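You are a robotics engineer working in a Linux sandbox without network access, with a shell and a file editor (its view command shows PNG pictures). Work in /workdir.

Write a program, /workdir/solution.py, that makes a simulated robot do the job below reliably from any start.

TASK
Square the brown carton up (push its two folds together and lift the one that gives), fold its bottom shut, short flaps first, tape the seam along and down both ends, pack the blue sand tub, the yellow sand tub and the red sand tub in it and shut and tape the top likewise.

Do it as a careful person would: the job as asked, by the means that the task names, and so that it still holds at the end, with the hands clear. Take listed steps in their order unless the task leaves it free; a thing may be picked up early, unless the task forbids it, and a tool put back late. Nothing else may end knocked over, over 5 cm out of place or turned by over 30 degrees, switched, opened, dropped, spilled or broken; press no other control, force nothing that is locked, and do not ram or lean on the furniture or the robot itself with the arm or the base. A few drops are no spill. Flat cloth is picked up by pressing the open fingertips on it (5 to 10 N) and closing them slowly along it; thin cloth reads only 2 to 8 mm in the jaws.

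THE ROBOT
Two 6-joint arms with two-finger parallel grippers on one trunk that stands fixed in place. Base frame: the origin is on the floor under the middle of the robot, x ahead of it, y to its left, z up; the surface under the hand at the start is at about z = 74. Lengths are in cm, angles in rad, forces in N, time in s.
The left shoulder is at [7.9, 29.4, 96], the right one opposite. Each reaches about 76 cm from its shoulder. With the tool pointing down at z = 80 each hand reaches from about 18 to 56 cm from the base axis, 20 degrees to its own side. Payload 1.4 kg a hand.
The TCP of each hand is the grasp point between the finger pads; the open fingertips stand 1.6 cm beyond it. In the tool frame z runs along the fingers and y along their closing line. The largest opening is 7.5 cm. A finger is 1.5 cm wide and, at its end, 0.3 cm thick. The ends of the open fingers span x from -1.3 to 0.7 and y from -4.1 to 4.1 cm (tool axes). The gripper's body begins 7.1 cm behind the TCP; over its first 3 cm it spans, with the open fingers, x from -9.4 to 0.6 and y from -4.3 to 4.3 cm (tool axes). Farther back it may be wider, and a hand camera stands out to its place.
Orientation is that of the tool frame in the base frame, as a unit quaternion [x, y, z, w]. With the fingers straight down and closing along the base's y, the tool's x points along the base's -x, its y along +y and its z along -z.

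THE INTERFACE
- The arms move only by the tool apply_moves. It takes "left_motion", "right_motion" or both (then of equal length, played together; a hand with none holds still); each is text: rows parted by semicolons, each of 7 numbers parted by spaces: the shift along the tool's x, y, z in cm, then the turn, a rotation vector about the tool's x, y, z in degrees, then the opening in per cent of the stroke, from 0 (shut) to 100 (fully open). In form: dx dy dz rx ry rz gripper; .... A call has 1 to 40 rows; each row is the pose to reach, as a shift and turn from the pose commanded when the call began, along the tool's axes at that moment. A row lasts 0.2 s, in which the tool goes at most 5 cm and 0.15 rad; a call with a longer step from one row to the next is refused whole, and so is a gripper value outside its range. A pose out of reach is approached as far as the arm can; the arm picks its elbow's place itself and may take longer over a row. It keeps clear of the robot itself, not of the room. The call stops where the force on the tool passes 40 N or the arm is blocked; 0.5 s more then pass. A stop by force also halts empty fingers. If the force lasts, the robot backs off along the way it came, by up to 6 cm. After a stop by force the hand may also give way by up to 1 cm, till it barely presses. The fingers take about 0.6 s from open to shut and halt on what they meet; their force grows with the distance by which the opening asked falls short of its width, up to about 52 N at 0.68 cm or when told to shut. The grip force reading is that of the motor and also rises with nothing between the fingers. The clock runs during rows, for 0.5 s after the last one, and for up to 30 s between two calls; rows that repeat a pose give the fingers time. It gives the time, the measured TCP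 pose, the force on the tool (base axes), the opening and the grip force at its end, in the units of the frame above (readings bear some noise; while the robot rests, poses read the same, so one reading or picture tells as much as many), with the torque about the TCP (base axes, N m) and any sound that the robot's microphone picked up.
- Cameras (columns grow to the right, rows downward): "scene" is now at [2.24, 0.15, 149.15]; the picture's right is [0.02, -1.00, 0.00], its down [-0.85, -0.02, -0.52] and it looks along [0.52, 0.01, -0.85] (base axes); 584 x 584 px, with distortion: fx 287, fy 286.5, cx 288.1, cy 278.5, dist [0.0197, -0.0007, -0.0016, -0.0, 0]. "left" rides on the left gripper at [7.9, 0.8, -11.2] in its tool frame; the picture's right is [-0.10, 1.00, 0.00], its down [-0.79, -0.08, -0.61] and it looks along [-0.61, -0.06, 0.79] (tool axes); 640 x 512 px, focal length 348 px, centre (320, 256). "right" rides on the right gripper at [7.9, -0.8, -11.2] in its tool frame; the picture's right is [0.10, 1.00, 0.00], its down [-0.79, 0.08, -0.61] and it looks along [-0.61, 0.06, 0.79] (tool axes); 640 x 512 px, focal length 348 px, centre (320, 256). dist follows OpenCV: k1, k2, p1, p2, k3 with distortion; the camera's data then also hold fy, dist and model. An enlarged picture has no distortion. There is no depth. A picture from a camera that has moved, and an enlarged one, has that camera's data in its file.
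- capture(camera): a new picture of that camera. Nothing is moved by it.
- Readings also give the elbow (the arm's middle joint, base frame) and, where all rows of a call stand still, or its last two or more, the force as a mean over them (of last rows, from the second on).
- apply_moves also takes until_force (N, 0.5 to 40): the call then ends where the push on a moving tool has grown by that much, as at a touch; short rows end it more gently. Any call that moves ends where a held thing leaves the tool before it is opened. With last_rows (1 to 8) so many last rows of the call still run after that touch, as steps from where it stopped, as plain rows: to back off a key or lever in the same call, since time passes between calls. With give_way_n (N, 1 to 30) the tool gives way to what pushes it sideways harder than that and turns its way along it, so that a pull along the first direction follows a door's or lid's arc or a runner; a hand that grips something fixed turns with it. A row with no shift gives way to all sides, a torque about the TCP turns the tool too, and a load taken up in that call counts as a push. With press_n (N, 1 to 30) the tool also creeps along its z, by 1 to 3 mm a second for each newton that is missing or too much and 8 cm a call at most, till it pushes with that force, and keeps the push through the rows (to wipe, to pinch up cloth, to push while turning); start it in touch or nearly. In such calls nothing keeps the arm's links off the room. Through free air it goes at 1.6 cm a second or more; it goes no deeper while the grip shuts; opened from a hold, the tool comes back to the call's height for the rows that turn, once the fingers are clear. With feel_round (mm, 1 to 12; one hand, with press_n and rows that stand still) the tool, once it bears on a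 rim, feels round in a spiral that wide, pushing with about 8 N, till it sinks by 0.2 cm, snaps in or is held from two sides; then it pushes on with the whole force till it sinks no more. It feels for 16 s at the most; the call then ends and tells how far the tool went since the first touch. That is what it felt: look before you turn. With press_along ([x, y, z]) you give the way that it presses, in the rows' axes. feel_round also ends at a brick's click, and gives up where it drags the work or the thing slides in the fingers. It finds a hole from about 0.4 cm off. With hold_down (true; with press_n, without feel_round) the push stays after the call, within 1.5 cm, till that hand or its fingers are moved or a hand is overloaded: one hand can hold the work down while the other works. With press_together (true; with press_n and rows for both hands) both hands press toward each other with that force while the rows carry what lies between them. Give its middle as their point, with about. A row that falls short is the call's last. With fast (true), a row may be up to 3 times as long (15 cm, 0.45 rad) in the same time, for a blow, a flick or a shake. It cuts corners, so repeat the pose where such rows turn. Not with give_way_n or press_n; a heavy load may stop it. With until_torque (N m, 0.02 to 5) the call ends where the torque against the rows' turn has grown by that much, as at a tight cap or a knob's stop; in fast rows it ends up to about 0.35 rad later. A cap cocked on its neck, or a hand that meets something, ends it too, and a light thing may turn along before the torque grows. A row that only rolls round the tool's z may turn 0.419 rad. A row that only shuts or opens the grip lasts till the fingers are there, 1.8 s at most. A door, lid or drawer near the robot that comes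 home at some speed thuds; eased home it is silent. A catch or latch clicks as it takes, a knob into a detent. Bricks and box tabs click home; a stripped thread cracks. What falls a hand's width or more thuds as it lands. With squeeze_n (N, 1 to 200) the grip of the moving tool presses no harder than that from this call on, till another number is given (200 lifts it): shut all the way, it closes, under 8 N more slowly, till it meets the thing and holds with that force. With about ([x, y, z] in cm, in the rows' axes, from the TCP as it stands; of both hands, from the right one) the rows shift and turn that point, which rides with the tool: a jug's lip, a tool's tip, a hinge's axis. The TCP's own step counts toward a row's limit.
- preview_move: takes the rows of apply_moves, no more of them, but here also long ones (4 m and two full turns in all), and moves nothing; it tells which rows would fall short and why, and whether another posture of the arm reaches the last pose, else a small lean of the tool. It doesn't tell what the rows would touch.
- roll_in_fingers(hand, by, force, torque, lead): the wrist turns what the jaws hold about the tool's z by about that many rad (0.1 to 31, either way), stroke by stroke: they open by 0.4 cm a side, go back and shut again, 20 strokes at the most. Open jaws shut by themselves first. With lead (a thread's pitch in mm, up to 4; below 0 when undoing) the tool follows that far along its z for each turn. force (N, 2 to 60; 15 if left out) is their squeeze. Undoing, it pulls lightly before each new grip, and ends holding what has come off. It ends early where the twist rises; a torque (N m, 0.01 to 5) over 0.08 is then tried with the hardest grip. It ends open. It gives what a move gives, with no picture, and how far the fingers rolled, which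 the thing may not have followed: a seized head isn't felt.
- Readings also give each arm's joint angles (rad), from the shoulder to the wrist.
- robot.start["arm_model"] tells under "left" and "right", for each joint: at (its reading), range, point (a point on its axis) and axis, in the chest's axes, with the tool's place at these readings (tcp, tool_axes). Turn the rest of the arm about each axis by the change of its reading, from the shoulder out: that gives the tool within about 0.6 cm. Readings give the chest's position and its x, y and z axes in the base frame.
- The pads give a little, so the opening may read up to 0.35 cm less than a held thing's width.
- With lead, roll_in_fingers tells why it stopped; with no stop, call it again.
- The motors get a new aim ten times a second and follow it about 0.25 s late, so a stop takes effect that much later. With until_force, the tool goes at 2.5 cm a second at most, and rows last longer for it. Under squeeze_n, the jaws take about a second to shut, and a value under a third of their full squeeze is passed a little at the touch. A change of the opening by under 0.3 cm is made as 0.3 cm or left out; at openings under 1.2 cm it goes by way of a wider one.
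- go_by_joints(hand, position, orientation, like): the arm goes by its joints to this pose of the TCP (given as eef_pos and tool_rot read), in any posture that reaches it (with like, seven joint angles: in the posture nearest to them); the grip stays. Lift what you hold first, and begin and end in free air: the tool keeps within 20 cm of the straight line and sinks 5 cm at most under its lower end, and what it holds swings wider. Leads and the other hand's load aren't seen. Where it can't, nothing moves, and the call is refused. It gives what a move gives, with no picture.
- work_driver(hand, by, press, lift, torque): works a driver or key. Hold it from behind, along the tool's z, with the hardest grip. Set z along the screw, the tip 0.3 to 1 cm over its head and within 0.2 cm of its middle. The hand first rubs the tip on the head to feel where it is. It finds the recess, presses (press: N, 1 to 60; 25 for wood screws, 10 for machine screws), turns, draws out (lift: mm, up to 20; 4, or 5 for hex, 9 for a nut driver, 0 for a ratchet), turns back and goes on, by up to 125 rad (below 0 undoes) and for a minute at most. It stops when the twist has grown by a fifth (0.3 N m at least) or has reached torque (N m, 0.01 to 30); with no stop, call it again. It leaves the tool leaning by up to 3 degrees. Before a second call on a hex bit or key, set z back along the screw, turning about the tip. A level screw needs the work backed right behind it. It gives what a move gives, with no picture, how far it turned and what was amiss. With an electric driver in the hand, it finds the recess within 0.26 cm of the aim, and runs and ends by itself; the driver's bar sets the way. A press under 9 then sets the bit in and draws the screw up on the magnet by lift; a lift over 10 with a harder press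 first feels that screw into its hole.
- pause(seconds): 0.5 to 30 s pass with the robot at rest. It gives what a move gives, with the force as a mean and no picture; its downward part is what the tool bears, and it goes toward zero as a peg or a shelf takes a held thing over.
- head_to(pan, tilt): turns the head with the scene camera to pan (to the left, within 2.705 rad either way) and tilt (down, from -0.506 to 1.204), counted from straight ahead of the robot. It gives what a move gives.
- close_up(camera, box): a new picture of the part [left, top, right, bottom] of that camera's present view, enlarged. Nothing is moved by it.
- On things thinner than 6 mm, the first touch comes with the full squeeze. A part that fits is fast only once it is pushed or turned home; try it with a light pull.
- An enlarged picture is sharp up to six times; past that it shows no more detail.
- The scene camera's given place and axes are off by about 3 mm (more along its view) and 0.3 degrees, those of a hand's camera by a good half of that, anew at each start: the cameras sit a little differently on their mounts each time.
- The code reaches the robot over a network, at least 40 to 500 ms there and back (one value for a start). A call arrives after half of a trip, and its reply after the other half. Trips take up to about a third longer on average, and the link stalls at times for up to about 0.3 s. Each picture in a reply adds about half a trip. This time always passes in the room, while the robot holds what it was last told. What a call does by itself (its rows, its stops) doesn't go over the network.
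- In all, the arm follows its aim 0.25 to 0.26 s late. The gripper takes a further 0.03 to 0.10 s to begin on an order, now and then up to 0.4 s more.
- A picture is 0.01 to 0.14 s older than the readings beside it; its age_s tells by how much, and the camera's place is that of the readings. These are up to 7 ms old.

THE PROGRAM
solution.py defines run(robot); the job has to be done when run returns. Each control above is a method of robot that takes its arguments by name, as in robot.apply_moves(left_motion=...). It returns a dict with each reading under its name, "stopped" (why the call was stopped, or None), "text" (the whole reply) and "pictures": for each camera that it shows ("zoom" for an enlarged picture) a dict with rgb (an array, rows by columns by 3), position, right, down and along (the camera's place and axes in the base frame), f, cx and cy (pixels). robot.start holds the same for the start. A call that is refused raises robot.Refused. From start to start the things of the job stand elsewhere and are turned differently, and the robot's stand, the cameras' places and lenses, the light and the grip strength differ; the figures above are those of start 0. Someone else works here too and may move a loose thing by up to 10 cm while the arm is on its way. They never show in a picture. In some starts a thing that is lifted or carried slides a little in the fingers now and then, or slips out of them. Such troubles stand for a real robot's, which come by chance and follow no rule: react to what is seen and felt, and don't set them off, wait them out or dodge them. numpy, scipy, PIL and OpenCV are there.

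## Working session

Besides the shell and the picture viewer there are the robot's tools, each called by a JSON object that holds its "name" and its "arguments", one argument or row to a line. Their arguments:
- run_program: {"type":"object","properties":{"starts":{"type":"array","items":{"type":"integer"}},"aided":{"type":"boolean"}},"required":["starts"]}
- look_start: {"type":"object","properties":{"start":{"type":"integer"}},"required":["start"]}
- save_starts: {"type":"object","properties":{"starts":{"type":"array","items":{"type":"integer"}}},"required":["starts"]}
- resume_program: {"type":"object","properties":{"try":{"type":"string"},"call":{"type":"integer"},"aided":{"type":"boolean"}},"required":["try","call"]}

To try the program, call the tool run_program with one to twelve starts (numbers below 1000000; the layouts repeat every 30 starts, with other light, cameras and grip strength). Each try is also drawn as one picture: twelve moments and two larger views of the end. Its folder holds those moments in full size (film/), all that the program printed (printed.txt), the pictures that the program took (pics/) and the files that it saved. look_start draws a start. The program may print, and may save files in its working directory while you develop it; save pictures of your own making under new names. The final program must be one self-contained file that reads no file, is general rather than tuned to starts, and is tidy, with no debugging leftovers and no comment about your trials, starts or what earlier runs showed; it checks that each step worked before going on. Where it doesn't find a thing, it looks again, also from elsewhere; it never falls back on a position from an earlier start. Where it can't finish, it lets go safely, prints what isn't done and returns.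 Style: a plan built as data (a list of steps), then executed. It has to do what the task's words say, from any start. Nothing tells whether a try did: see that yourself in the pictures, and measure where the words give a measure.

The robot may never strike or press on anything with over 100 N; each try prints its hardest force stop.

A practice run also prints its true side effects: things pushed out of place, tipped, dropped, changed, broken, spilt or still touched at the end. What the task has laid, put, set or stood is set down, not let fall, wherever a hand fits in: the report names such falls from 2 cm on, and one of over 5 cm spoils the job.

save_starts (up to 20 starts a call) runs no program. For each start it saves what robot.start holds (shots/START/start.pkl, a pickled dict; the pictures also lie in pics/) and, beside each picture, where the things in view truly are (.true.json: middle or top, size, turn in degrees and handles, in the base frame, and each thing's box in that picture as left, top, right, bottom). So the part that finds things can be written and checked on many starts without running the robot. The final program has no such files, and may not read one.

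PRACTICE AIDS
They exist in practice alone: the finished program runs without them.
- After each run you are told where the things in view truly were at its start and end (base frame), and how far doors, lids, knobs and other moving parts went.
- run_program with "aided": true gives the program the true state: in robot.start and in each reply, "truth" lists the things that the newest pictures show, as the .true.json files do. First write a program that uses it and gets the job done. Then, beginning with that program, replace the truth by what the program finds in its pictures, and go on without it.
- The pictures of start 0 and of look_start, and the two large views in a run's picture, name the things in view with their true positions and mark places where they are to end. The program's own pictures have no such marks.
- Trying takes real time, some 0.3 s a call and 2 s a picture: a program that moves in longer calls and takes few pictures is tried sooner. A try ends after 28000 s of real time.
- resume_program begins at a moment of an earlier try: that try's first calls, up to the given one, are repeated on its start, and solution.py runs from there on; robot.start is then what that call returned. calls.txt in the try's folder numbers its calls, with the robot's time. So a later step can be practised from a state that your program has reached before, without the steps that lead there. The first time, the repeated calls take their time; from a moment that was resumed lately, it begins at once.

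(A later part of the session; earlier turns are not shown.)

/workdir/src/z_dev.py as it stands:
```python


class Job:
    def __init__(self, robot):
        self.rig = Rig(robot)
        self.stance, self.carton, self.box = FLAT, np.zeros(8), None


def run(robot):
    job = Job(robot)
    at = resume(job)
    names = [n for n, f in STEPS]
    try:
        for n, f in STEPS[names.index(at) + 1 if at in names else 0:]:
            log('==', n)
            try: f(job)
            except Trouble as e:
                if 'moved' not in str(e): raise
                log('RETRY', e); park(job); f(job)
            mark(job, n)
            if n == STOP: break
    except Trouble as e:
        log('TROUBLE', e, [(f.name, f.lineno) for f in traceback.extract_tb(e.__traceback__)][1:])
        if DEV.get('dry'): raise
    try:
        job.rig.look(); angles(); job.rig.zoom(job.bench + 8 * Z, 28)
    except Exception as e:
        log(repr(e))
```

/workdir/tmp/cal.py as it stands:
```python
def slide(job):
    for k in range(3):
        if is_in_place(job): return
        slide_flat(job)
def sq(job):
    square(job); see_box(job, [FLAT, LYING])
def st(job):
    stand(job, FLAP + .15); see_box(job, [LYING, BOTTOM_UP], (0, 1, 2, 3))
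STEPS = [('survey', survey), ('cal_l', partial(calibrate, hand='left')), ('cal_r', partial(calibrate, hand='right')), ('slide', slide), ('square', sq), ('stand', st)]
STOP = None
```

```bash
cd /workdir && wc -l src/*.py tmp/cal.py tmp/e.py && cat dev/cat.sh dev/mk.sh && cat src/a_base.py
```

```text
  425 src/a_base.py
   49 src/b_things.py
  176 src/c_see.py
   82 src/c_true.py
  266 src/c_work.py
  302 src/d_carton.py
   89 src/dev.py
  120 src/e_pack.py
  171 src/e_tape.py
   56 src/t_truth.py
   28 src/z_dev.py
   10 tmp/cal.py
   17 tmp/e.py
 1791 total
#!/bin/bash
cd /workdir; cat src/a_base.py src/dev.py src/b_things.py src/c_*.py src/d_carton.py src/e_*.py src/t_truth.py src/z_dev.py "$@" > solution.py 2>/dev/null; python3 -m py_compile solution.py
#!/bin/bash
# usage: [R=018:mark] [N=lines] dev/mk.sh extra files...   (dev build + dry run)
cd /workdir; cat src/a_base.py src/dev.py src/b_things.py src/c_*.py src/d_carton.py src/e_*.py src/t_truth.py src/z_dev.py "$@" > solution.py 2>/dev/null
if [ -n "$R" ]; then python3 - "$R" <<'P'
import sys,glob,pickle
t,m=sys.argv[1].split(':')
d=sorted(glob.glob('runs/%s*'%t))[0]
tm,st=pickle.load(open('%s/state_%s.pkl'%(d,m),'rb'))
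calls=[l.split() for l in open(d+'/calls.txt') if l.split() and l.split()[0].isdigit()]
c=[int(l[0]) for l in calls if float(l[1])<=tm+0.051][-1]
open('solution.py','a').write('\nRESUME = %r\nRESUME_AT = %r\n'%(st,m))
print('resume try',d[5:],'call',c)
P
fi
python3 -m py_compile solution.py
./py dev/dry.py 2>&1 | cut -c1-400 | tail -${N:-2}
"""Erect a flat carton, tape its bottom, pack three sand tubs, and tape its top.

Lengths are in cm, forces in N, and angles in degrees except for joint angles.
"""
import math
from collections import namedtuple
from functools import partial
from itertools import product

import cv2
import numpy as np
from scipy import ndimage
from scipy.optimize import least_squares, minimize
from scipy.spatial.transform import Rotation

X, Y, Z = np.eye(3)
HANDS = ('left', 'right')
TABLE = 74.0
STROKE = 7.5


class Trouble(Exception):
    """A step could not be done, or did not have its effect."""


# ---------------------------------------------------------------- geometry

def vec(*values):
    return np.array(values, float)


def norm(v):
    return float(np.linalg.norm(v))


def unit(v):
    return np.asarray(v, float) / norm(v)


def cos(deg):
    return math.cos(math.radians(deg))


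def sin(deg):
    return math.sin(math.radians(deg))


def toward(deg):
    return vec(cos(deg), sin(deg), 0)


def heading(v):
    return math.degrees(math.atan2(v[1], v[0]))


def wrap(deg, period=360):
    return (deg + period / 2) % period - period / 2


def level(p, z):
    return vec(p[0], p[1], z)


def turn(axis, deg):
    return Rotation.from_rotvec(unit(axis) * math.radians(deg)).as_matrix()


def rotvec(R):
    return Rotation.from_matrix(R).as_rotvec()


def blend(R0, R1, t):
    return R0 @ Rotation.from_rotvec(t * rotvec(R0.T @ R1)).as_matrix()


def frame(z, y):
    """Tool axes with the fingers along z, closing as nearly as can be along y."""
    z = unit(z)
    y = unit(y - z * np.dot(y, z))
    return np.column_stack([np.cross(y, z), y, z])


def lean(azimuth, tilt=0.0, roll=0.0):
    """Tool axes with the fingers tilted from straight down toward an azimuth."""
    return turn(Z, azimuth) @ turn(Y, -tilt) @ np.diag([-1.0, 1.0, -1.0]) @ turn(Z, roll)


class Block(namedtuple('Block', 'centre yaw half')):
    """An upright box that the arms keep clear of when they travel."""

    def gap(self, balls):
        d = np.abs((balls[:, :3] - self.centre) @ turn(Z, self.yaw)) - self.half
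        return np.linalg.norm(np.maximum(d, 0), axis=1) + np.minimum(d.max(1), 0) - balls[:, 3]


def ball_gap(a, b):
    return (np.linalg.norm(a[:, None, :3] - b[None, :, :3], axis=2) - a[:, None, 3] - b[None, :, 3]).min()


# ---------------------------------------------------------------- arms

TCP = vec(0, 0, 0)
TIP = vec(-0.3, 0, 1.6)
WRIST = vec(-4.4, 0, -16.6)
STRAIGHT_ELBOW = 0.3
JOINT_STIFFNESS = vec(80, 80, 80, 10, 10, 10)
FINGER_BALLS = np.array([[-0.3, 0, 0.5, 1.1], [-1.2, 0, -2, 1.6], [-2.8, 0, -5, 2.4]])
HAND_BALLS = np.array([[x, y, -8.8, 2.6] for x in (-7.2, -4.4, -1.6) for y in (-2.6, 2.6)]
                      + [[-4.4, 0, -12.5, 3.4], [*WRIST, 3.6], [2, 0, -12.5, 1.2], [5, 0, -12.5, 1.2], [8.2, 0, -12, 1.9]])

Way = namedtuple('Way', 'p R grip force', defaults=(None, None, None, None))
Way.__doc__ = 'Where the working point goes, the tool axes, the opening (%) and the push; None keeps what it was.'
NO_PUSH = vec(0, 0, 0)


class Arm:
    """One arm: its kinematics, the error of its readings, and what it has been told."""

    def __init__(self, name, model, chest):
        self.name = name
        self.used = [i for i, axis in enumerate(model['axis']) if norm(axis) > 0.5]
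        self.q0 = np.array(model['at'])[self.used]
        self.low, self.high = np.array(model['range'])[self.used].T
        self.low[2] = STRAIGHT_ELBOW
        self.points = np.array(model['point'])[self.used] + chest
        self.axes = np.array([unit(model['axis'][i]) for i in self.used])
        self.skews = [np.cross(np.eye(3), axis) for axis in self.axes]
        self.p0 = np.array(model['tcp']) + chest
        self.R0 = Rotation.from_matrix(np.array(model['tool_axes']).T).as_matrix()
        self.dq, self.dp = np.zeros(6), np.zeros(3)
        self.point = TIP
        self.weight, self.weight_at, self.held = 0.0, TCP, np.zeros((0, 4))
        self.q = self.width = self.command = self.aim = self.grip = self.camera = None
        self.force = NO_PUSH

    def chain(self, q):
        """The tool's pose, and each joint's point and axis, as the robot reckons them."""
        R, shift, points, axes = np.eye(3), np.zeros(3), [], []
        for K, axis, p, d in zip(self.skews, self.axes, self.points, q - self.q0):
            points.append(R @ p + shift)
            axes.append(R @ axis)
            step = np.eye(3) + math.sin(d) * K + (1 - math.cos(d)) * K @ K
            shift = shift + R @ (p - step @ p)
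            R = R @ step
        return R @ self.p0 + shift, R @ self.R0, np.array(points), np.array(axes)

    def fk(self, q):
        p, R = self.chain(q + self.dq)[:2]
        return p + self.dp, R

    def ik(self, p, R, q, true=True):
        """Joint angles for a TCP pose, and their margin to the limits (below 0: out of reach)."""
        dq, dp = (self.dq, self.dp) if true else (0, 0)
        for _ in range(40):
            p1, R1, points, axes = self.chain(q + dq)
            error = np.r_[(p - dp - p1) / 20, rotvec(R @ R1.T)]
            if np.abs(error).max() < 1e-4:
                break
            J = np.vstack([np.cross(axes, p1 - points).T / 20, axes.T])
            step = np.linalg.solve(J.T @ J + 1e-4 * np.eye(6), J.T @ error)
            q = np.clip(q + step * min(1, 0.4 / np.abs(step).max()), self.low, self.high)
        miss = np.abs(error).max()
        return q, (min((q - self.low).min(), (self.high - q).min()) if miss < 3e-3 else -miss)

    def solve(self, p, R):
        wrist = p + R @ WRIST - self.points[0]
        swing = self.axes[0][2] * math.atan2(wrist[1], wrist[0])
        seeds = [self.q] + [vec(swing, *rest, 1.57, roll) for roll in (0, -1.5, 1.5)
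                            for rest in ((0.5, 1.6, 0.5), (0.3, 2.2, -0.8))]
        for seed in seeds:
            q, margin = self.ik(p, R, seed)
            if margin > 0:
                break
        return q, margin

    def sag(self, q, force):
        """How far the soft joints yield while the tool carries its load and pushes with this force."""
        p, R, points, axes = self.chain(q + self.dq)
        torque = np.cross(p + R @ self.point - points, -force) + np.cross(p + R @ self.weight_at - points, -self.weight * Z)
        return (torque * axes).sum(1) / 100 / JOINT_STIFFNESS

    def balls(self, q, grip=None):
        """Spheres (x, y, z, radius) that cover the arm and what it holds."""
        p, R, points, axes = self.chain(q + self.dq)
        spread = vec(0, (self.grip if grip is None else grip) / 200 * STROKE, 0, 0)
        tool = np.vstack([FINGER_BALLS + spread, FINGER_BALLS - spread, HAND_BALLS, self.held])
        wrist, along = p + R @ WRIST, unit(points[3] - points[2])
        across = np.cross(axes[2], along)
        knee = points[2] + 6 * along + 5.5 * across * np.sign(across[2])
        parts = [np.c_[p + tool[:, :3] @ R.T, tool[:, 3]],
                 [[*(wrist + 6.3 * unit(points[4] - wrist)), 3.7], [*points[2], 6], [*(wrist + points[3]) / 2, 3.8]],
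                 np.c_[np.linspace(knee, points[3], 7), np.full(7, 3.9)],
                 np.c_[np.linspace(points[1], points[2], 7), np.full(7, 3.9)]]
        return np.vstack(parts) + np.r_[self.dp, 0]

    def at(self):
        """Where the working point is."""
        p, R = self.fk(self.q)
        return p + R @ self.point

    def goal(self):
        """Where the working point has been sent."""
        return self.aim[0] + self.aim[1] @ self.point


# ---------------------------------------------------------------- pictures

class View:
    """A picture with its camera."""

    def __init__(self, picture):
        self.rgb = np.asarray(picture['rgb'])
        self.p = np.array(picture['position'], float)
        self.R = np.array([picture['right'], picture['down'], picture['along']], float)
        self.K = np.array([[picture['f'], 0, picture['cx']], [0, picture.get('fy', picture['f']), picture['cy']], [0, 0, 1]], float)
        self.dist = np.array(picture.get('dist', np.zeros(5)), float)

    def pixel(self, points):
        c = (np.asarray(points, float) - self.p) @ self.R.T
        depth = np.maximum(c[..., 2], 0.5)
        x, y = c[..., 0] / depth, c[..., 1] / depth
        if self.dist.any():
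            k1, k2, p1, p2, k3 = self.dist
            r2 = x * x + y * y
            gain = 1 + r2 * (k1 + r2 * (k2 + r2 * k3))
            x, y = x * gain + 2 * p1 * x * y + p2 * (r2 + 2 * x * x), y * gain + p1 * (r2 + 2 * y * y) + 2 * p2 * x * y
        return np.stack([self.K[0, 0] * x + self.K[0, 2], self.K[1, 1] * y + self.K[1, 2]], -1)

    def ray(self, pixels):
        pixels = np.asarray(pixels, float)
        flat = cv2.undistortPoints(pixels.reshape(-1, 1, 2), self.K, self.dist).reshape(-1, 2)
        return (np.c_[flat, np.ones(len(flat))] @ self.R).reshape(pixels.shape[:-1] + (3,))

    def on_level(self, pixels, z):
        d = self.ray(pixels)
        return self.p + d * ((z - self.p[2]) / d[..., 2])[..., None]

    def sample(self, image, points):
        """An image's values where a grid of points is seen."""
        pixels = self.pixel(points).astype(np.float32)
        return cv2.remap(image, pixels[..., 0], pixels[..., 1], cv2.INTER_LINEAR)

    def scale(self, point):
        """Pixels per cm at a point."""
        return self.K[0, 0] / np.maximum((np.asarray(point) - self.p) @ self.R[2], 1)


# ---------------------------------------------------------------- the robot

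class Rig:
    """Moves the arms in true coordinates, with pushes, and takes pictures."""

    def __init__(self, robot):
        self.robot = robot
        start = robot.start
        start = dev_start(start)  #DEV
        chest = np.array(start['chest position'], float)
        self.arms = {hand: Arm(hand, start['arm_model'][hand], chest) for hand in HANDS}
        self.left, self.right = self.arms.values()
        self.blocks = {}
        self.scene = self.head = None
        self.sounds = ''
        self.read(start)
        for arm in self.arms.values():
            arm.grip = min(100.0, arm.width / STROKE * 100)
            self.settle(arm)
            view, (p, R) = View(start['pictures'][arm.name]), arm.command
            arm.camera = (view.p - p) @ R, view.R @ R

    def read(self, reply):
        dev_read(self, reply)  #DEV
        self.sounds += ''.join(line for line in reply.get('text', '').split('\n') if line.startswith('heard:'))
        for hand, arm in self.arms.items():
            if hand + '_eef_pos' in reply:
                pose = np.array(reply[hand + '_eef_pos'], float), Rotation.from_quat(reply[hand + '_tool_rot']).as_matrix()
                arm.q = arm.ik(*pose, np.array(reply[hand + '_joint angles'])[arm.used], true=False)[0]
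                arm.width = reply[hand + '_width']
        return reply

    def heard(self):
        sounds, self.sounds = self.sounds, ''
        return sounds

    @staticmethod
    def settle(arm):
        """After a stop the arm is commanded to where it stands."""
        arm.command = arm.chain(arm.q)[:2]
        arm.force = NO_PUSH
        arm.aim = arm.fk(arm.q + arm.sag(arm.q, NO_PUSH))

    def move(self, left=None, right=None, step=3.0, swing=0.11, hold=0):
        """Take one or both hands through waypoints, by so many cm and rad a row at most."""
        ways = {self.arms[hand]: [w] if isinstance(w, Way) else w for hand, w in zip(HANDS, (left, right)) if w is not None}
        last = {arm: Way(arm.goal(), arm.aim[1], arm.grip, arm.force) for arm in ways}
        rows = {arm: [] for arm in ways}
        for k in range(max(map(len, ways.values()))):
            ahead = {arm: Way(*(old if new is None else new for old, new in zip(last[arm], w[min(k, len(w) - 1)])))
                     for arm, w in ways.items()}
            count = max(self.row_count(arm, last[arm], ahead[arm], step, swing) for arm in ways)
            for arm in ways:
                a, b = last[arm], ahead[arm]
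                rows[arm] += [Way(a.p + (b.p - a.p) * t, blend(a.R, b.R, t), b.grip, a.force + (b.force - a.force) * t)
                              for t in np.arange(1, count + 1) / count]
            last = ahead
        self.play({arm: self.commands(arm, r + r[-1:] * hold) for arm, r in rows.items()})

    def follow(self, left, right, slack=3.0, only=1):
        """Take both hands through waypoints against a load, making up at each for how far the soft arms fell short."""
        extras = np.zeros((2, 3))
        DEV['quiet'] = 1  #DEV
        for ways in zip(left, right):
            self.move(*(way._replace(p=way.p + extra) for way, extra in zip(ways, extras)), step=1)
            misses = only * np.array([way.p - arm.at() for way, arm in zip(ways, self.arms.values())])
            dev_follow(misses, extras)  #DEV
            extras += 0.8 * misses
            extras /= np.maximum(1, np.linalg.norm(extras, axis=1, keepdims=True) / slack)
        DEV['quiet'] = 0  #DEV
        return np.linalg.norm(misses, axis=1).max()

    @staticmethod
    def row_count(arm, a, b, step, swing):
        push = norm(b.force - a.force)
        shift = max(norm(b.p - a.p) / step, norm(b.p - a.p - (b.R - a.R) @ arm.point) / 3.5)
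        return max(1, math.ceil(max(shift + push / 2, norm(rotvec(a.R.T @ b.R)) / swing + push / 4) - 1e-6))

    @staticmethod
    def commands(arm, rows):
        """Each row with the pose that has to be commanded for it."""
        q, out = arm.q, []
        for row in rows:
            q, margin = arm.ik(row.p - row.R @ arm.point, row.R, q)
            if margin < -0.02:
                log('UNREACHABLE', arm.name, np.round(row.p, 1), np.round(q, 2), round(margin, 3))  #DEV
                raise Trouble('the %s hand cannot reach its place' % arm.name)
            dev_row(arm, q, margin)  #DEV
            out.append((row, arm.chain(np.clip(q - arm.sag(q, row.force), arm.low + 0.01, arm.high - 0.01))[:2]))
        return out

    def play(self, plans):
        for first in range(0, len(next(iter(plans.values()))), 40):
            part = {arm: plan[first:first + 40] for arm, plan in plans.items()}
            motion = {}
            for arm, plan in part.items():
                p0, R0 = arm.command
                motion[arm.name + '_motion'] = ';'.join(
                    ' '.join('%.3f' % v for v in (*(R0.T @ (p - p0)), *np.degrees(rotvec(R0.T @ R)), row.grip))
                    for row, (p, R) in plan)
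            try:
                reply = self.read(self.robot.apply_moves(**motion))
            except self.robot.Refused as refusal:
                raise Trouble('a move was refused: %s' % refusal) from None
            for arm, plan in part.items():
                row, arm.command = plan[-1]
                arm.aim, arm.grip, arm.force = (row.p - row.R @ arm.point, row.R), row.grip, row.force
            dev_moved(self, part, reply)  #DEV
            if reply['stopped'] or 'out of reach' in reply['text']:
                for arm in part:
                    self.settle(arm)
                raise Trouble('a move was stopped: %s' % (reply['stopped'] or 'out of reach'))

    def clearance(self, arm, q, other, grip=None):
        balls = arm.balls(q, grip)
        return min([ball_gap(balls, other) - 1] + [block.gap(balls).min() for block in self.blocks.values()])

    def route(self, arm, end, grip):
        """Joint waypoints from where the arm is to the end, clear of the blocks and of the other arm."""
        start = arm.ik(*arm.aim, arm.q)[0]
        other = next(a.balls(a.q) for a in self.arms.values() if a is not arm)
        ends = [(arm.fk(q)[0], self.clearance(arm, q, other, grip)) for q in (start, end)]

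        def steps(corners):
            return [q for a, b in zip(corners, corners[1:])
                    for q in np.linspace(a, b, 2 + int(np.abs((b - a) * (3, 3, 2.5, 1.5, 1.2, 1)).max() / 0.16))[1:]]

        def is_clear(q):
            p = arm.fk(q)[0]
            need = min([3.5] + [gap - 0.4 + 0.3 * max(0, norm(p - at) - 2) for at, gap in ends])
            return self.clearance(arm, q, other, grip) > need

        chance = np.random.default_rng(0)
        options = [[start, end]]
        for spread in (0.15, 0.3, 0.5, 0.8):
            for _ in range(150):
                bend = chance.normal(0, spread, 6) * (0.5, 1, 1, 1, 0.5, 0.2) + chance.normal(0, spread / 4, (2, 6))
                via = start + np.outer((chance.uniform(0, 0.4), chance.uniform(0.6, 1)), end - start) + bend
                options.append([start, *np.clip(via, arm.low + 0.2, arm.high - 0.2), end])
        for corners in sorted(options, key=lambda c: np.linalg.norm(np.diff(c, axis=0), axis=1).sum()):
            path = steps(corners)
            if all(is_clear(q) for q in path[2::5]) and all(is_clear(q) for q in path):
                return path
        log('NO WAY', np.round(start, 2), np.round(end, 2), [(f1(p), round(g, 1)) for p, g in ends], [round(self.clearance(arm, q, other, grip), 1) for q in steps(options[0])])  #DEV
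        raise Trouble('there is no free way for the %s hand' % arm.name)

    def travel(self, arm, way):
        """Take one hand through free air to a waypoint."""
        end, margin = arm.solve(way.p - way.R @ arm.point, way.R)
        if margin < -0.02:
            log('UNREACHABLE travel', arm.name, np.round(way.p, 1), np.round(end, 2), round(margin, 3))  #DEV
            raise Trouble('the %s hand cannot reach its place' % arm.name)
        grip = arm.grip if way.grip is None else way.grip
        poses = [arm.fk(q) for q in self.route(arm, end, grip)]
        self.move(**{arm.name: [Way(p + R @ arm.point, R, grip, NO_PUSH) for p, R in poses]}, step=4.2, swing=0.135)

    def wait(self, seconds):
        self.read(self.robot.pause(seconds=seconds))

    def look(self, camera='scene'):
        view = View(self.read(self.robot.capture(camera=camera))['pictures'][camera])
        if camera == 'scene':
            self.scene = view
        return view

    def face(self, pan, tilt):
        if self.head != (pan, tilt):
            self.head = pan, tilt
            self.read(self.robot.head_to(pan=pan, tilt=tilt))
            self.look()

    def zoom(self, point, radius):
        """An enlarged picture of the scene within so many cm of a point."""
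        height, width = self.scene.rgb.shape[:2]
        half = min(radius * self.scene.scale(point), min(height, width) / 2 - 1)
        u, v = np.clip(self.scene.pixel(point), half, (width - half, height - half))
        reply = self.robot.close_up(camera='scene', box=[int(u - half), int(v - half), int(u + half), int(v + half)])
        return View(self.read(reply)['pictures']['zoom'])
```

```bash
cd /workdir && cat src/dev.py src/b_things.py src/c_see.py src/c_true.py
```

```text
# ---------------------------------------------------------------- DEV
import pickle, os, sys, traceback
LOG = open('log.txt', 'a', buffering=1) if __name__ != 'lib' else sys.stdout
TRUTH = {}
DEV = dict(quiet=0, time=0, margin=9)


def log(*a):
    print(*a, file=LOG)


def dev_start(start):
    if 'arm_model' not in start:
        start = dict(start, arm_model=ARM0)
        start.setdefault('chest position', [0, 0, 96])
    if not all(h in start.get('pictures', {}) for h in HANDS):
        d = dict(rgb=0, position=[0, 0, 0], right=X, down=Y, along=Z, f=1, cx=0, cy=0)
        start = dict(start, pictures=dict(left=d, right=d))
    return start


def dev_read(rig, r):
    DEV['time'] = r.get('time', DEV['time']); DEV['rig'] = rig
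    for x in r.get('truth') or []:
        TRUTH[x['name']] = x
    if r.get('truth'): DEV['fresh'] = {x['name']: x for x in r['truth']}


def dev_row(arm, q, margin):
    if margin < DEV['margin']:
        DEV['margin'] = margin; DEV['margin_q'] = (arm.name[0], np.round(q, 2).tolist(), f1(arm.fk(q)[0]))


def f1(v):
    return '(' + ' '.join('%.1f' % x for x in v) + ')'


def dev_moved(rig, part, r):
    extra = [l for l in r['text'].split('\n') if l and not l.startswith(('time', 'left_', 'right_', 'chest', 'head', 'left joints', 'right joints', 'truth'))]
    if not DEV['quiet'] or r['stopped'] or any(not e.startswith('heard') for e in extra):
        log('t%.0f' % r['time'], *['%s %s e%s%s w%.1f' % (a.name[0], f1(a.goal()), f1(a.at() - a.goal()), ' F' + f1(a.force) + 'lag' + f1(a.command[0] - a.chain(a.q)[0]) if a.force.any() else '', a.width) for a in part], r['stopped'] or '', *extra)


def dev_follow(m, e):
    if not DEV.get('dry'):
        log('   F', ' '.join('%.0f' % TRUTH.get('brown carton %s %s flap' % (w, 'top' if DEV.get('top') else 'bottom'), {}).get('now', -99) for w in ('left', 'right', 'back', 'front')), 'miss', f1(m[0]), f1(m[1]), 'extra', f1(e[0]), f1(e[1]))


def angles():
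    ab = lambda n: ''.join(w[0].upper() if w == 'back' else w[0] for w in n.split()[2:])
    c = TRUTH.get('brown carton', {})
    log('   ANG', ' '.join('%s=%.0f' % (ab(n), t['now']) for n, t in sorted(TRUTH.items()) if 'now' in t), c.get('centre'), c.get('yaw'), c.get('tilt'))


def mark(job, name):
    rig = job.rig
    log('MARK', name, DEV['time'])
    st = dict(job={k: v for k, v in job.__dict__.items() if k != 'rig'}, blocks=rig.blocks, truth=TRUTH,
              arms={h: {k: getattr(a, k) for k in 'camera dq dp point weight weight_at held command aim grip force q'.split()} for h, a in rig.arms.items()})
    def plain(x):
        if isinstance(x, dict): return {k: plain(v) for k, v in x.items()}
        if isinstance(x, View): return None
        if isinstance(x, tuple) and hasattr(x, '_fields'): return ('NT', type(x).__name__, [plain(v) for v in x])
        if isinstance(x, list): return [plain(v) for v in x]
        return x
    with open('state_%s.pkl' % name, 'wb') as f:
        pickle.dump((DEV['time'], pickle.dumps(plain(st))), f)


def resume(job):
    if 'RESUME' not in globals():
        return None
    def rich(x):
        if isinstance(x, dict): return {k: rich(v) for k, v in x.items()}
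        if isinstance(x, tuple) and len(x) == 3 and isinstance(x[0], str) and x[0] == 'NT': return globals()[x[1]](*[rich(v) for v in x[2]])
        if isinstance(x, list): return [rich(v) for v in x]
        return x
    st = rich(pickle.loads(RESUME))
    job.__dict__.update(st['job']); job.rig.blocks = st['blocks']
    for h, d in st['arms'].items():
        job.rig.arms[h].__dict__.update(d)
    if len(job.rig.right.held) > 5: job.rig.right.held = np.c_[(GUN_BALLS[:, :3] - HANDLE) @ TAPING, GUN_BALLS[:, 3]]
    job.rig.face(*HEAD_POSES[0])
    return RESUME_AT


ARM0 = {'left': {'at': [0.32498, 0.30177, 0.0, 1.58598, 1.25926, 1.56957, 0.32655], 'range': [[-2.58309, 3.01942], [-1.53589, 2.05949], [0.0, 0.0], [0.03491, 3.05433], [-1.53589, 1.53589], [0.03491, 3.10669], [-2.05949, 2.05949]], 'point': [[6.0, 30.0, -4.09], [7.89, 29.36, 0.0], [7.89, 29.36, 0.0], [15.33, 26.85, 25.21], [39.16, 18.82, 23.27], [42.87, 17.58, 15.85], [39.11, 18.84, 12.34]], 'axis': [[0.0, 0.0, -1.0], [0.3194, 0.9476, 0.0], [0.0, 0.0, 0.0], [0.3194, 0.9476, 0.0], [0.3194, 0.9476, 0.0], [0.9476, -0.3193, -0.0055], [0.0055, -0.0006, 1.0]], 'slides': [False, False, False, False, False, False, False], 'tcp': [34.63, 18.84, -0.74], 'tool_axes': [[-1.0, -0.0014, 0.0055], [-0.0014, 1.0, 0.0006], [-0.0055, 0.0006, -1.0]]}, 'right': {'at': [0.59376, 0.36722, 0.0, 1.49767, 1.27531, 1.56678, 0.59446], 'range': [[-2.58309, 3.01942], [-1.53589, 2.05949], [0.0, 0.0], [0.03491, 3.05433], [-1.53589, 1.53589], [0.03491, 3.10669], [-2.05949, 2.05949]], 'point': [[6.0, -30.0, -4.09], [7.66, -28.88, 0.0], [7.66, -28.88, 0.0], [15.51, -23.58, 24.64], [36.39, -9.48, 23.28], [39.67, -7.27, 15.89], [36.39, -9.47, 12.35]], 'axis': [[0.0, 0.0, 1.0], [-0.5595, 0.8288, 0.0], [0.0, 0.0, 0.0], [-0.5595, 0.8288, 0.0], [-0.5595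, 0.8288, 0.0], [-0.8288, -0.5595, -0.0015], [-0.001, 0.0042, -1.0]], 'slides': [False, False, False, False, False, False, False], 'tcp': [31.98, -9.41, -0.74], 'tool_axes': [[-1.0, 0.0007, 0.001], [0.0007, 1.0, 0.0042], [-0.001, 0.0042, -1.0]]}}


# ---------------------------------------------------------------- the things

HALF_LENGTH, HALF_WIDTH, HALF_HEIGHT, FLAP, BOARD = 11.0, 7.5, 5.05, 7.5, 0.35
END, SIDE = HALF_LENGTH + BOARD, HALF_WIDTH + BOARD

COLOURS = ('blue', 'yellow', 'red')
TUB_RADIUS, TUB_HEIGHT, TRAY_FLOOR = 2.6, 4.2, 0.4


class Box(namedtuple('Box', 'centre yaw')):
    """The squared carton. s runs along its seam to the left, n across it away from the robot."""

    @property
    def s(self):
        return toward(self.yaw)

    @property
    def n(self):
        return toward(self.yaw - 90)

    @property
    def rim(self):
        return self.centre + HALF_HEIGHT * Z

    def block(self, above, near=SIDE, far=SIDE):
        """The room that it takes, with flaps that stand so high above its rim."""
        top = self.rim[2] + above
        return Block(level(self.centre + (far - near) / 2 * self.n, (top + TABLE) / 2), self.yaw,
                     vec(END, (near + far) / 2, (top - TABLE) / 2))


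Gun = namedtuple('Gun', 'hub yaw')
Gun.__doc__ = "The tape gun lying on its side: the middle of its roll, and the heading from its handle to its head."

# Places on the gun, from the middle of its roll: toward its head, to its left, and up.
HANDLE = vec(-10.5, -2.6, -0.3)
ROLLER = vec(10.3, -6.0, 0)
GUN_MIDDLE = vec(-1, -1, 0)
GUN_WEIGHT = 4.5
GUN_HEIGHT = TABLE + 2.9
ROLLER_RADIUS = 1.2
GUN_BALLS = np.array([[3.9 * cos(a), 3.9 * sin(a), z, 1.8] for a in range(0, 360, 36) for z in (-1.4, 1.4)] + [[0, 0, 0, 3.4]]
                     + [[f, -2.6, 0, 1.7] for f in (-8, -11, -14, -17.5)] + [[*ROLLER, 2.7], [6.5, -4, 0, 2.8]])


def gun_block(gun):
    return Block(level(gun.hub + turn(Z, gun.yaw) @ vec(-3.8, -0.95, 0), GUN_HEIGHT), gun.yaw, vec(15.4, 6.4, 2.9))


# ---------------------------------------------------------------- seeing

def cuboid(centre, half, axes=np.eye(3)):
    return centre + np.array(list(product((-1, 1), repeat=3))) * half @ axes


def cylinder(centre, radius, height):
    return np.array([centre + radius * toward(a) + z * Z for a in range(0, 360, 15) for z in (-height / 2, height / 2)])


def paint(canvas, pixels):
    cv2.fillConvexPoly(canvas, cv2.convexHull(np.round(pixels * 16).astype(np.int32)), 255, cv2.LINE_8, 4)


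def paint_balls(canvas, view, balls, corner=(0, 0)):
    balls = balls[(balls[:, :3] - view.p) @ view.R[2] > 10]
    for pixel, radius in zip(view.pixel(balls[:, :3]) - corner, balls[:, 3] * view.scale(balls[:, :3])):
        cv2.circle(canvas, (int(pixel[0]), int(pixel[1])), int(radius), 255, -1)


def silhouette(view, parts, balls=()):
    canvas = np.zeros(view.rgb.shape[:2], np.uint8)
    for part in parts:
        paint(canvas, view.pixel(part))
    for some in balls:
        paint_balls(canvas, view, some)
    return canvas


def log_colour(view):
    return np.log(cv2.GaussianBlur(view.rgb.astype(np.float32), (0, 0), 0.8) + 4)


def table_colour(view):
    """The table is the coolest colour in front of the robot; all others are judged against it, whatever the light."""
    samples = view.sample(log_colour(view), np.array([[(x, y, TABLE) for x in range(42, 66, 2) for y in range(-45, 25, 2)]]))[0]
    return np.median(samples[np.argsort(samples[:, 0] - samples[:, 2])[:len(samples) * 3 // 10]], 0)


class Colours:
    """What each pixel of a picture seems to show."""

    def __init__(self, view, table):
        r, g, b = np.moveaxis(log_colour(view) - table, 2, 0)
        self.light = (r + g) / 2
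        self.red = r - g > 0.85
        self.yellow = (g - b > 0.5) & (r - g < 0.34 * (g - b))
        self.blue = b - g > 0.4
        self.brown = (r - b > 0.42) & ~self.red & ~self.yellow
        self.orange = self.brown & (r - b > 1.05) & (r - g > 0.4) & (self.light > -0.9)
        self.table = (np.abs(r - b) < 0.3) & (self.light > -0.35)
        self.dark = (r - b < 0.42) & (self.light < -0.35)


def fit_outline(view, evidence, shape, guesses, steps, penalty=lambda x: 0):
    """The values for which the convex parts of shape(values) cover most of the evidence, and the share that does not fit.

    Evidence is 1 where the thing seems to be, -1 where it is not, and 0 where that cannot be told.
    """
    total = max(float(evidence[evidence > 0].sum()), 1.0)

    def misfit(x):
        inside = silhouette(view, shape(x))
        return 1 - cv2.mean(evidence, inside)[0] * cv2.countNonZero(inside) / total + penalty(x)

    def descend(x, size, rounds):
        simplex = np.vstack([x, x + size * np.diag(steps)])
        return minimize(misfit, x, method='Nelder-Mead', options=dict(initial_simplex=simplex, maxfev=rounds * len(x), xatol=0.03, fatol=1e-4))

    best = min((descend(x, 1.5, 25) for x in sorted(guesses, key=misfit)[:3]), key=lambda fit: fit.fun)
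    for size in (-1, 0.4):
        best = descend(best.x, size, 45)
    return best.x, best.fun


def evidence_of(mask, hidden):
    return np.where(hidden, 0, np.where(mask, 1, -1)).astype(np.float32)


def plan_view(view, image, z, x_range, y_range, cell=0.25):
    """An image laid out on a level plane, and the place of each of its cells."""
    x, y = np.meshgrid(np.arange(*x_range, cell), np.arange(*y_range, cell), indexing='ij')
    places = np.stack([x, y, np.full_like(x, z)], -1)
    return view.sample(image.astype(np.float32), places), places


def largest_patch(mask, least=1):
    labels, count = ndimage.label(ndimage.binary_opening(mask, iterations=least))
    if not count:
        raise Trouble('nothing of the colour sought is in view')
    return labels == 1 + np.bincount(labels.ravel())[1:].argmax()


# The carton's stances: which way its long walls' width and its open end point, and how high its middle is.
FLAT, LYING, LYING_TAPED, BOTTOM_UP, UPRIGHT = 'flat', 'lying', 'lying with its bottom shut', 'bottom up', 'upright'


def carton_axes(stance, x, y, yaw, skew):
    """The carton's middle, and the directions of its long walls, of its short walls and toward its working end."""
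    s, n = toward(yaw), toward(yaw - 90)
    if stance in (BOTTOM_UP, UPRIGHT):
        return vec(x, y, TABLE + HALF_HEIGHT + (FLAP + 0.1 if stance == BOTTOM_UP else BOARD)), s, sin(skew) * n - cos(skew) * s, Z
    across = sin(skew) * Z - cos(skew) * s
    return vec(x, y, TABLE + BOARD) + HALF_WIDTH * across, s, across, -n


def carton_flaps(middle, s, across, up, angles):
    """The corners of the near, far, left and right flap at one end: two at the crease, then two at the free edge."""
    over, beside = unit(across - s * (across @ s)), unit(s - across * (across @ s))
    long = [(side * HALF_WIDTH * across, -side * over, 10.7 * s, HALF_HEIGHT) for side in (-1, 1)]
    short = [(side * HALF_LENGTH * s, -side * beside, 7.2 * across, HALF_HEIGHT - BOARD) for side in (1, -1)]
    flaps = []
    for (wall, inward, half, height), angle in zip(long + short, angles):
        crease = middle + wall - BOARD / 2 * inward + height * up
        edge = crease + FLAP * (cos(angle) * up + sin(angle) * inward)
        flaps.append(np.array([crease - half, crease + half, edge + half, edge - half]))
    return flaps


def carton_shape(stance, values):
    """Values: x, y, yaw, the angle between long and short walls, and the angles of the four flaps at the working end."""
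    middle, s, across, up = carton_axes(stance, *values[:4])
    walls = cuboid(middle, (END, SIDE, HALF_HEIGHT), np.array([s, across, up])) if stance != FLAT else \
        cuboid(middle, (HALF_LENGTH + HALF_WIDTH, 0.55, HALF_HEIGHT), np.array([s, Z, up]))
    parts = [walls] + carton_flaps(middle, s, across, up, values[4:])
    if stance in (FLAT, LYING, BOTTOM_UP):
        parts += carton_flaps(middle, s, across, -up, (0, 0, 0, 0))
    return parts


def in_sight(eye, points, sheets):
    """Which points no sheet hides; a sheet is a parallelogram."""
    free = np.ones(len(points), bool)
    for a, b, _, d in sheets:
        normal = np.cross(b - a, d - a)
        share = (a - eye) @ normal / ((points - eye) @ normal + 1e-9)
        place = (eye + share[:, None] * (points - eye) - a) @ np.linalg.pinv(np.array([b - a, d - a]))
        free &= (share > 0.995) | (np.abs(place - 0.5).max(1) > 0.5)
    return free


def flap_angles(view, light, evidence, stance, values, which):
    """The angles at which the flaps' free edges lie best on edges in the picture."""
    slope = np.dstack([cv2.Sobel(light, cv2.CV_32F, *order) for order in ((1, 0), (0, 1))]) * (evidence != 0)[..., None]
    axes = carton_axes(stance, *values[:4])
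    walls = [np.array([a, b, b - 10 * axes[3], a - 10 * axes[3]]) for a, b, _, _ in carton_flaps(*axes, values[4:])]
    along = np.linspace(0.1, 0.97, 24)[:, None]

    def merit(angles, k):
        flaps = carton_flaps(*axes, angles)
        a, b, c, d = flaps.pop(k)
        total = 0
        for begin, end in ((a, d), (b, c), (d, c)):
            points = begin + along * (end - begin)
            way = unit(np.diff(view.pixel([begin, end]), axis=0)[0])
            aside = np.cross(unit(end - begin), unit(begin - view.p))
            band = points + np.array([-0.15, 0, 0.15])[:, None, None] * unit(aside)
            strength = np.minimum(np.abs(view.sample(slope, band) @ (-way[1], way[0])).max(0) / 0.3, 1)
            astray = view.sample(evidence, band).max(0) < -0.9
            total += np.mean((strength - 0.35 - 2 * astray) * in_sight(view.p, points, walls + flaps))
        inside = silhouette(view, carton_shape(stance, np.r_[values[:4], angles]))
        return total + cv2.mean(evidence, inside)[0] * cv2.countNonZero(inside) / view.scale(axes[0]) ** 2 / 15

    angles = np.array(values[4:], float)
    for k in which + which[:-1]:
        options = np.tile(angles, (32, 1))
        options[:, k] = np.linspace(-32, 92, 32)
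        angles = max(options, key=partial(merit, k=k))
    return angles


def gun_shape(hub, axes):
    """The roll and the handle of a gun with these axes (columns: toward its head, to its left, up)."""
    return [hub + part @ axes.T for part in (cylinder(vec(0, 0, 0.1), 5.33, 5), cuboid(vec(-12.3, -2.6, 0), (6.6, 1.1, 1.05)))]


# ---------------------------------------------------------------- finding out where the hands truly are

def finger(side, sections):
    return np.array([(x, side * (STROKE / 2 + 0.15 + y), z) for z, back, thick in sections for x in (back, 0.7) for y in (0, thick)])


def landmarks(arm):
    """In tool axes: the hand camera's case and the two open fingertips, and the parts that they grow out of."""
    middle, axes = arm.camera[0] - 1.2 * arm.camera[1][2], arm.camera[1]
    marks = [cuboid(middle, 1.1, axes)] + [finger(side, ((1.6, -0.4, 0.15), (-1.4, -3.7, 1))) for side in (1, -1)]
    stems = [np.vstack([cuboid(middle, 0.6), cuboid(vec(-2, 0, -12.5), 0.7)])]
    return marks, stems + [finger(side, ((-1.2, -3.5, 1), (-5.5, -9, 2.2))) for side in (1, -1)]


def outline_filter(view, arm, q, which):
    """A filter that answers to a landmark's dark outline on a light ground, its corner in the picture, and the share in sight."""
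    p, R = arm.fk(q)
    marks, stems = ([view.pixel(p + part @ R.T) for part in parts] for parts in landmarks(arm))
    mark, scale = marks.pop(which), view.scale(p)
    corner = np.floor(mark.min(0) - 0.7 * scale).astype(int)
    body, rest = np.zeros((2, *np.ceil(mark.max(0) + 0.7 * scale - corner).astype(int)[::-1]), np.uint8)
    paint(body, mark - corner)
    for other in marks + stems:
        paint(rest, other - corner)
    paint_balls(rest, view, np.delete(arm.balls(q), [0, 1, 2, 3, 4, 5, 14, 15, 16], 0) * (1, 1, 1, 0.9), corner)
    whole = cv2.GaussianBlur(body.astype(np.float32), (0, 0), 0.15 * scale) - body
    seen = whole * (cv2.GaussianBlur(rest, (0, 0), 0.1 * scale) < 30)
    outer, inner = np.maximum(seen, 0), np.maximum(-seen, 0)
    return outer / (outer.sum() + 1) - inner / (inner.sum() + 1), corner, np.abs(seen).sum() / np.abs(whole).sum()


def find_landmark(view, light, arm, q, which, reach):
    """The pixel at which a landmark's middle is seen, within reach of where it is expected, or None."""
    pattern, corner, share = outline_filter(view, arm, q, which)
    p, R = arm.fk(q)
    span = int(reach * view.scale(p)) + 2
    size = np.array(pattern.shape[::-1]) + 2 * span
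    window = cv2.getRectSubPix(np.clip(light, -0.9, -0.15), tuple(size.tolist()), tuple((corner - span + (size - 1) / 2).tolist()))
    contrast = cv2.GaussianBlur(cv2.matchTemplate(window, pattern, cv2.TM_CCORR), (0, 0), 1)
    if share < 0.5 or contrast.max() < 0.2:
        return None
    shift = np.array(cv2.minMaxLoc(contrast)[3]) - span
    return view.pixel(p + R @ landmarks(arm)[0][which].mean(0)) + shift


ERROR_SPREAD = np.r_[np.radians([1, 1, 1, 4, 4, 4]), 2, 2, 2, 0.25, 0.25, 0.25]


def fit_arm(arm, shots, touches):
    """Fit the errors of the joint readings to pictures (view, lightness, joint angles) and to touches (joint angles, height).

    Returns how many of the landmarks agree with the fit.
    """
    middles = [mark.mean(0) for mark in landmarks(arm)[0]]
    errors = np.zeros(12)

    def misses(x, sightings):
        arm.dq, arm.dp = x[:6], x[6:9]
        poses = [arm.fk(q) for _, _, q in shots]
        return np.array([(shots[k][0].pixel(poses[k][0] + poses[k][1] @ (middles[which] + x[9:] * (which == 0))) - pixel)
                         / shots[k][0].scale(poses[k][0]) for k, which, pixel in sightings]).reshape(-1, 2)

    def residuals(x, sightings, noise):
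        seen = misses(x, sightings).ravel() / noise
        felt = [(lowest_point(arm, q) - z) / noise * 2 for q, z in touches]
        return np.r_[seen, felt, 0.7 * x / ERROR_SPREAD]

    arm.dq, arm.dp = errors[:6], errors[6:9]
    for reach, marks, noise in ((4, [0], 0.8), (2, [0, 1, 2], 0.4), (0.8, [0, 1, 2], 0.2)):
        found = [(k, which, find_landmark(view, light, arm, q, which, reach)) for k, (view, light, q) in enumerate(shots) for which in marks]
        found = [sighting for sighting in found if sighting[2] is not None]
        errors = least_squares(residuals, errors, loss='soft_l1', x_scale=ERROR_SPREAD, args=(found, noise)).x
        apart = np.linalg.norm(misses(errors, found), axis=1)
    log('   CAL', arm.name, np.round(np.degrees(errors[:6]), 1), np.round(errors[6:], 2), ' '.join('%d.%d:%.2f' % (k, w, a) for (k, w, _), a in zip(found, apart)), [round(lowest_point(arm, q) - z, 2) for q, z in touches])  #DEV
    return int((apart < 0.4).sum())


def lowest_point(arm, q):
    p, R = arm.fk(q)
    return min((p + R @ vec(x, 0, 1.6))[2] for x in (-0.4, 0.7))
```

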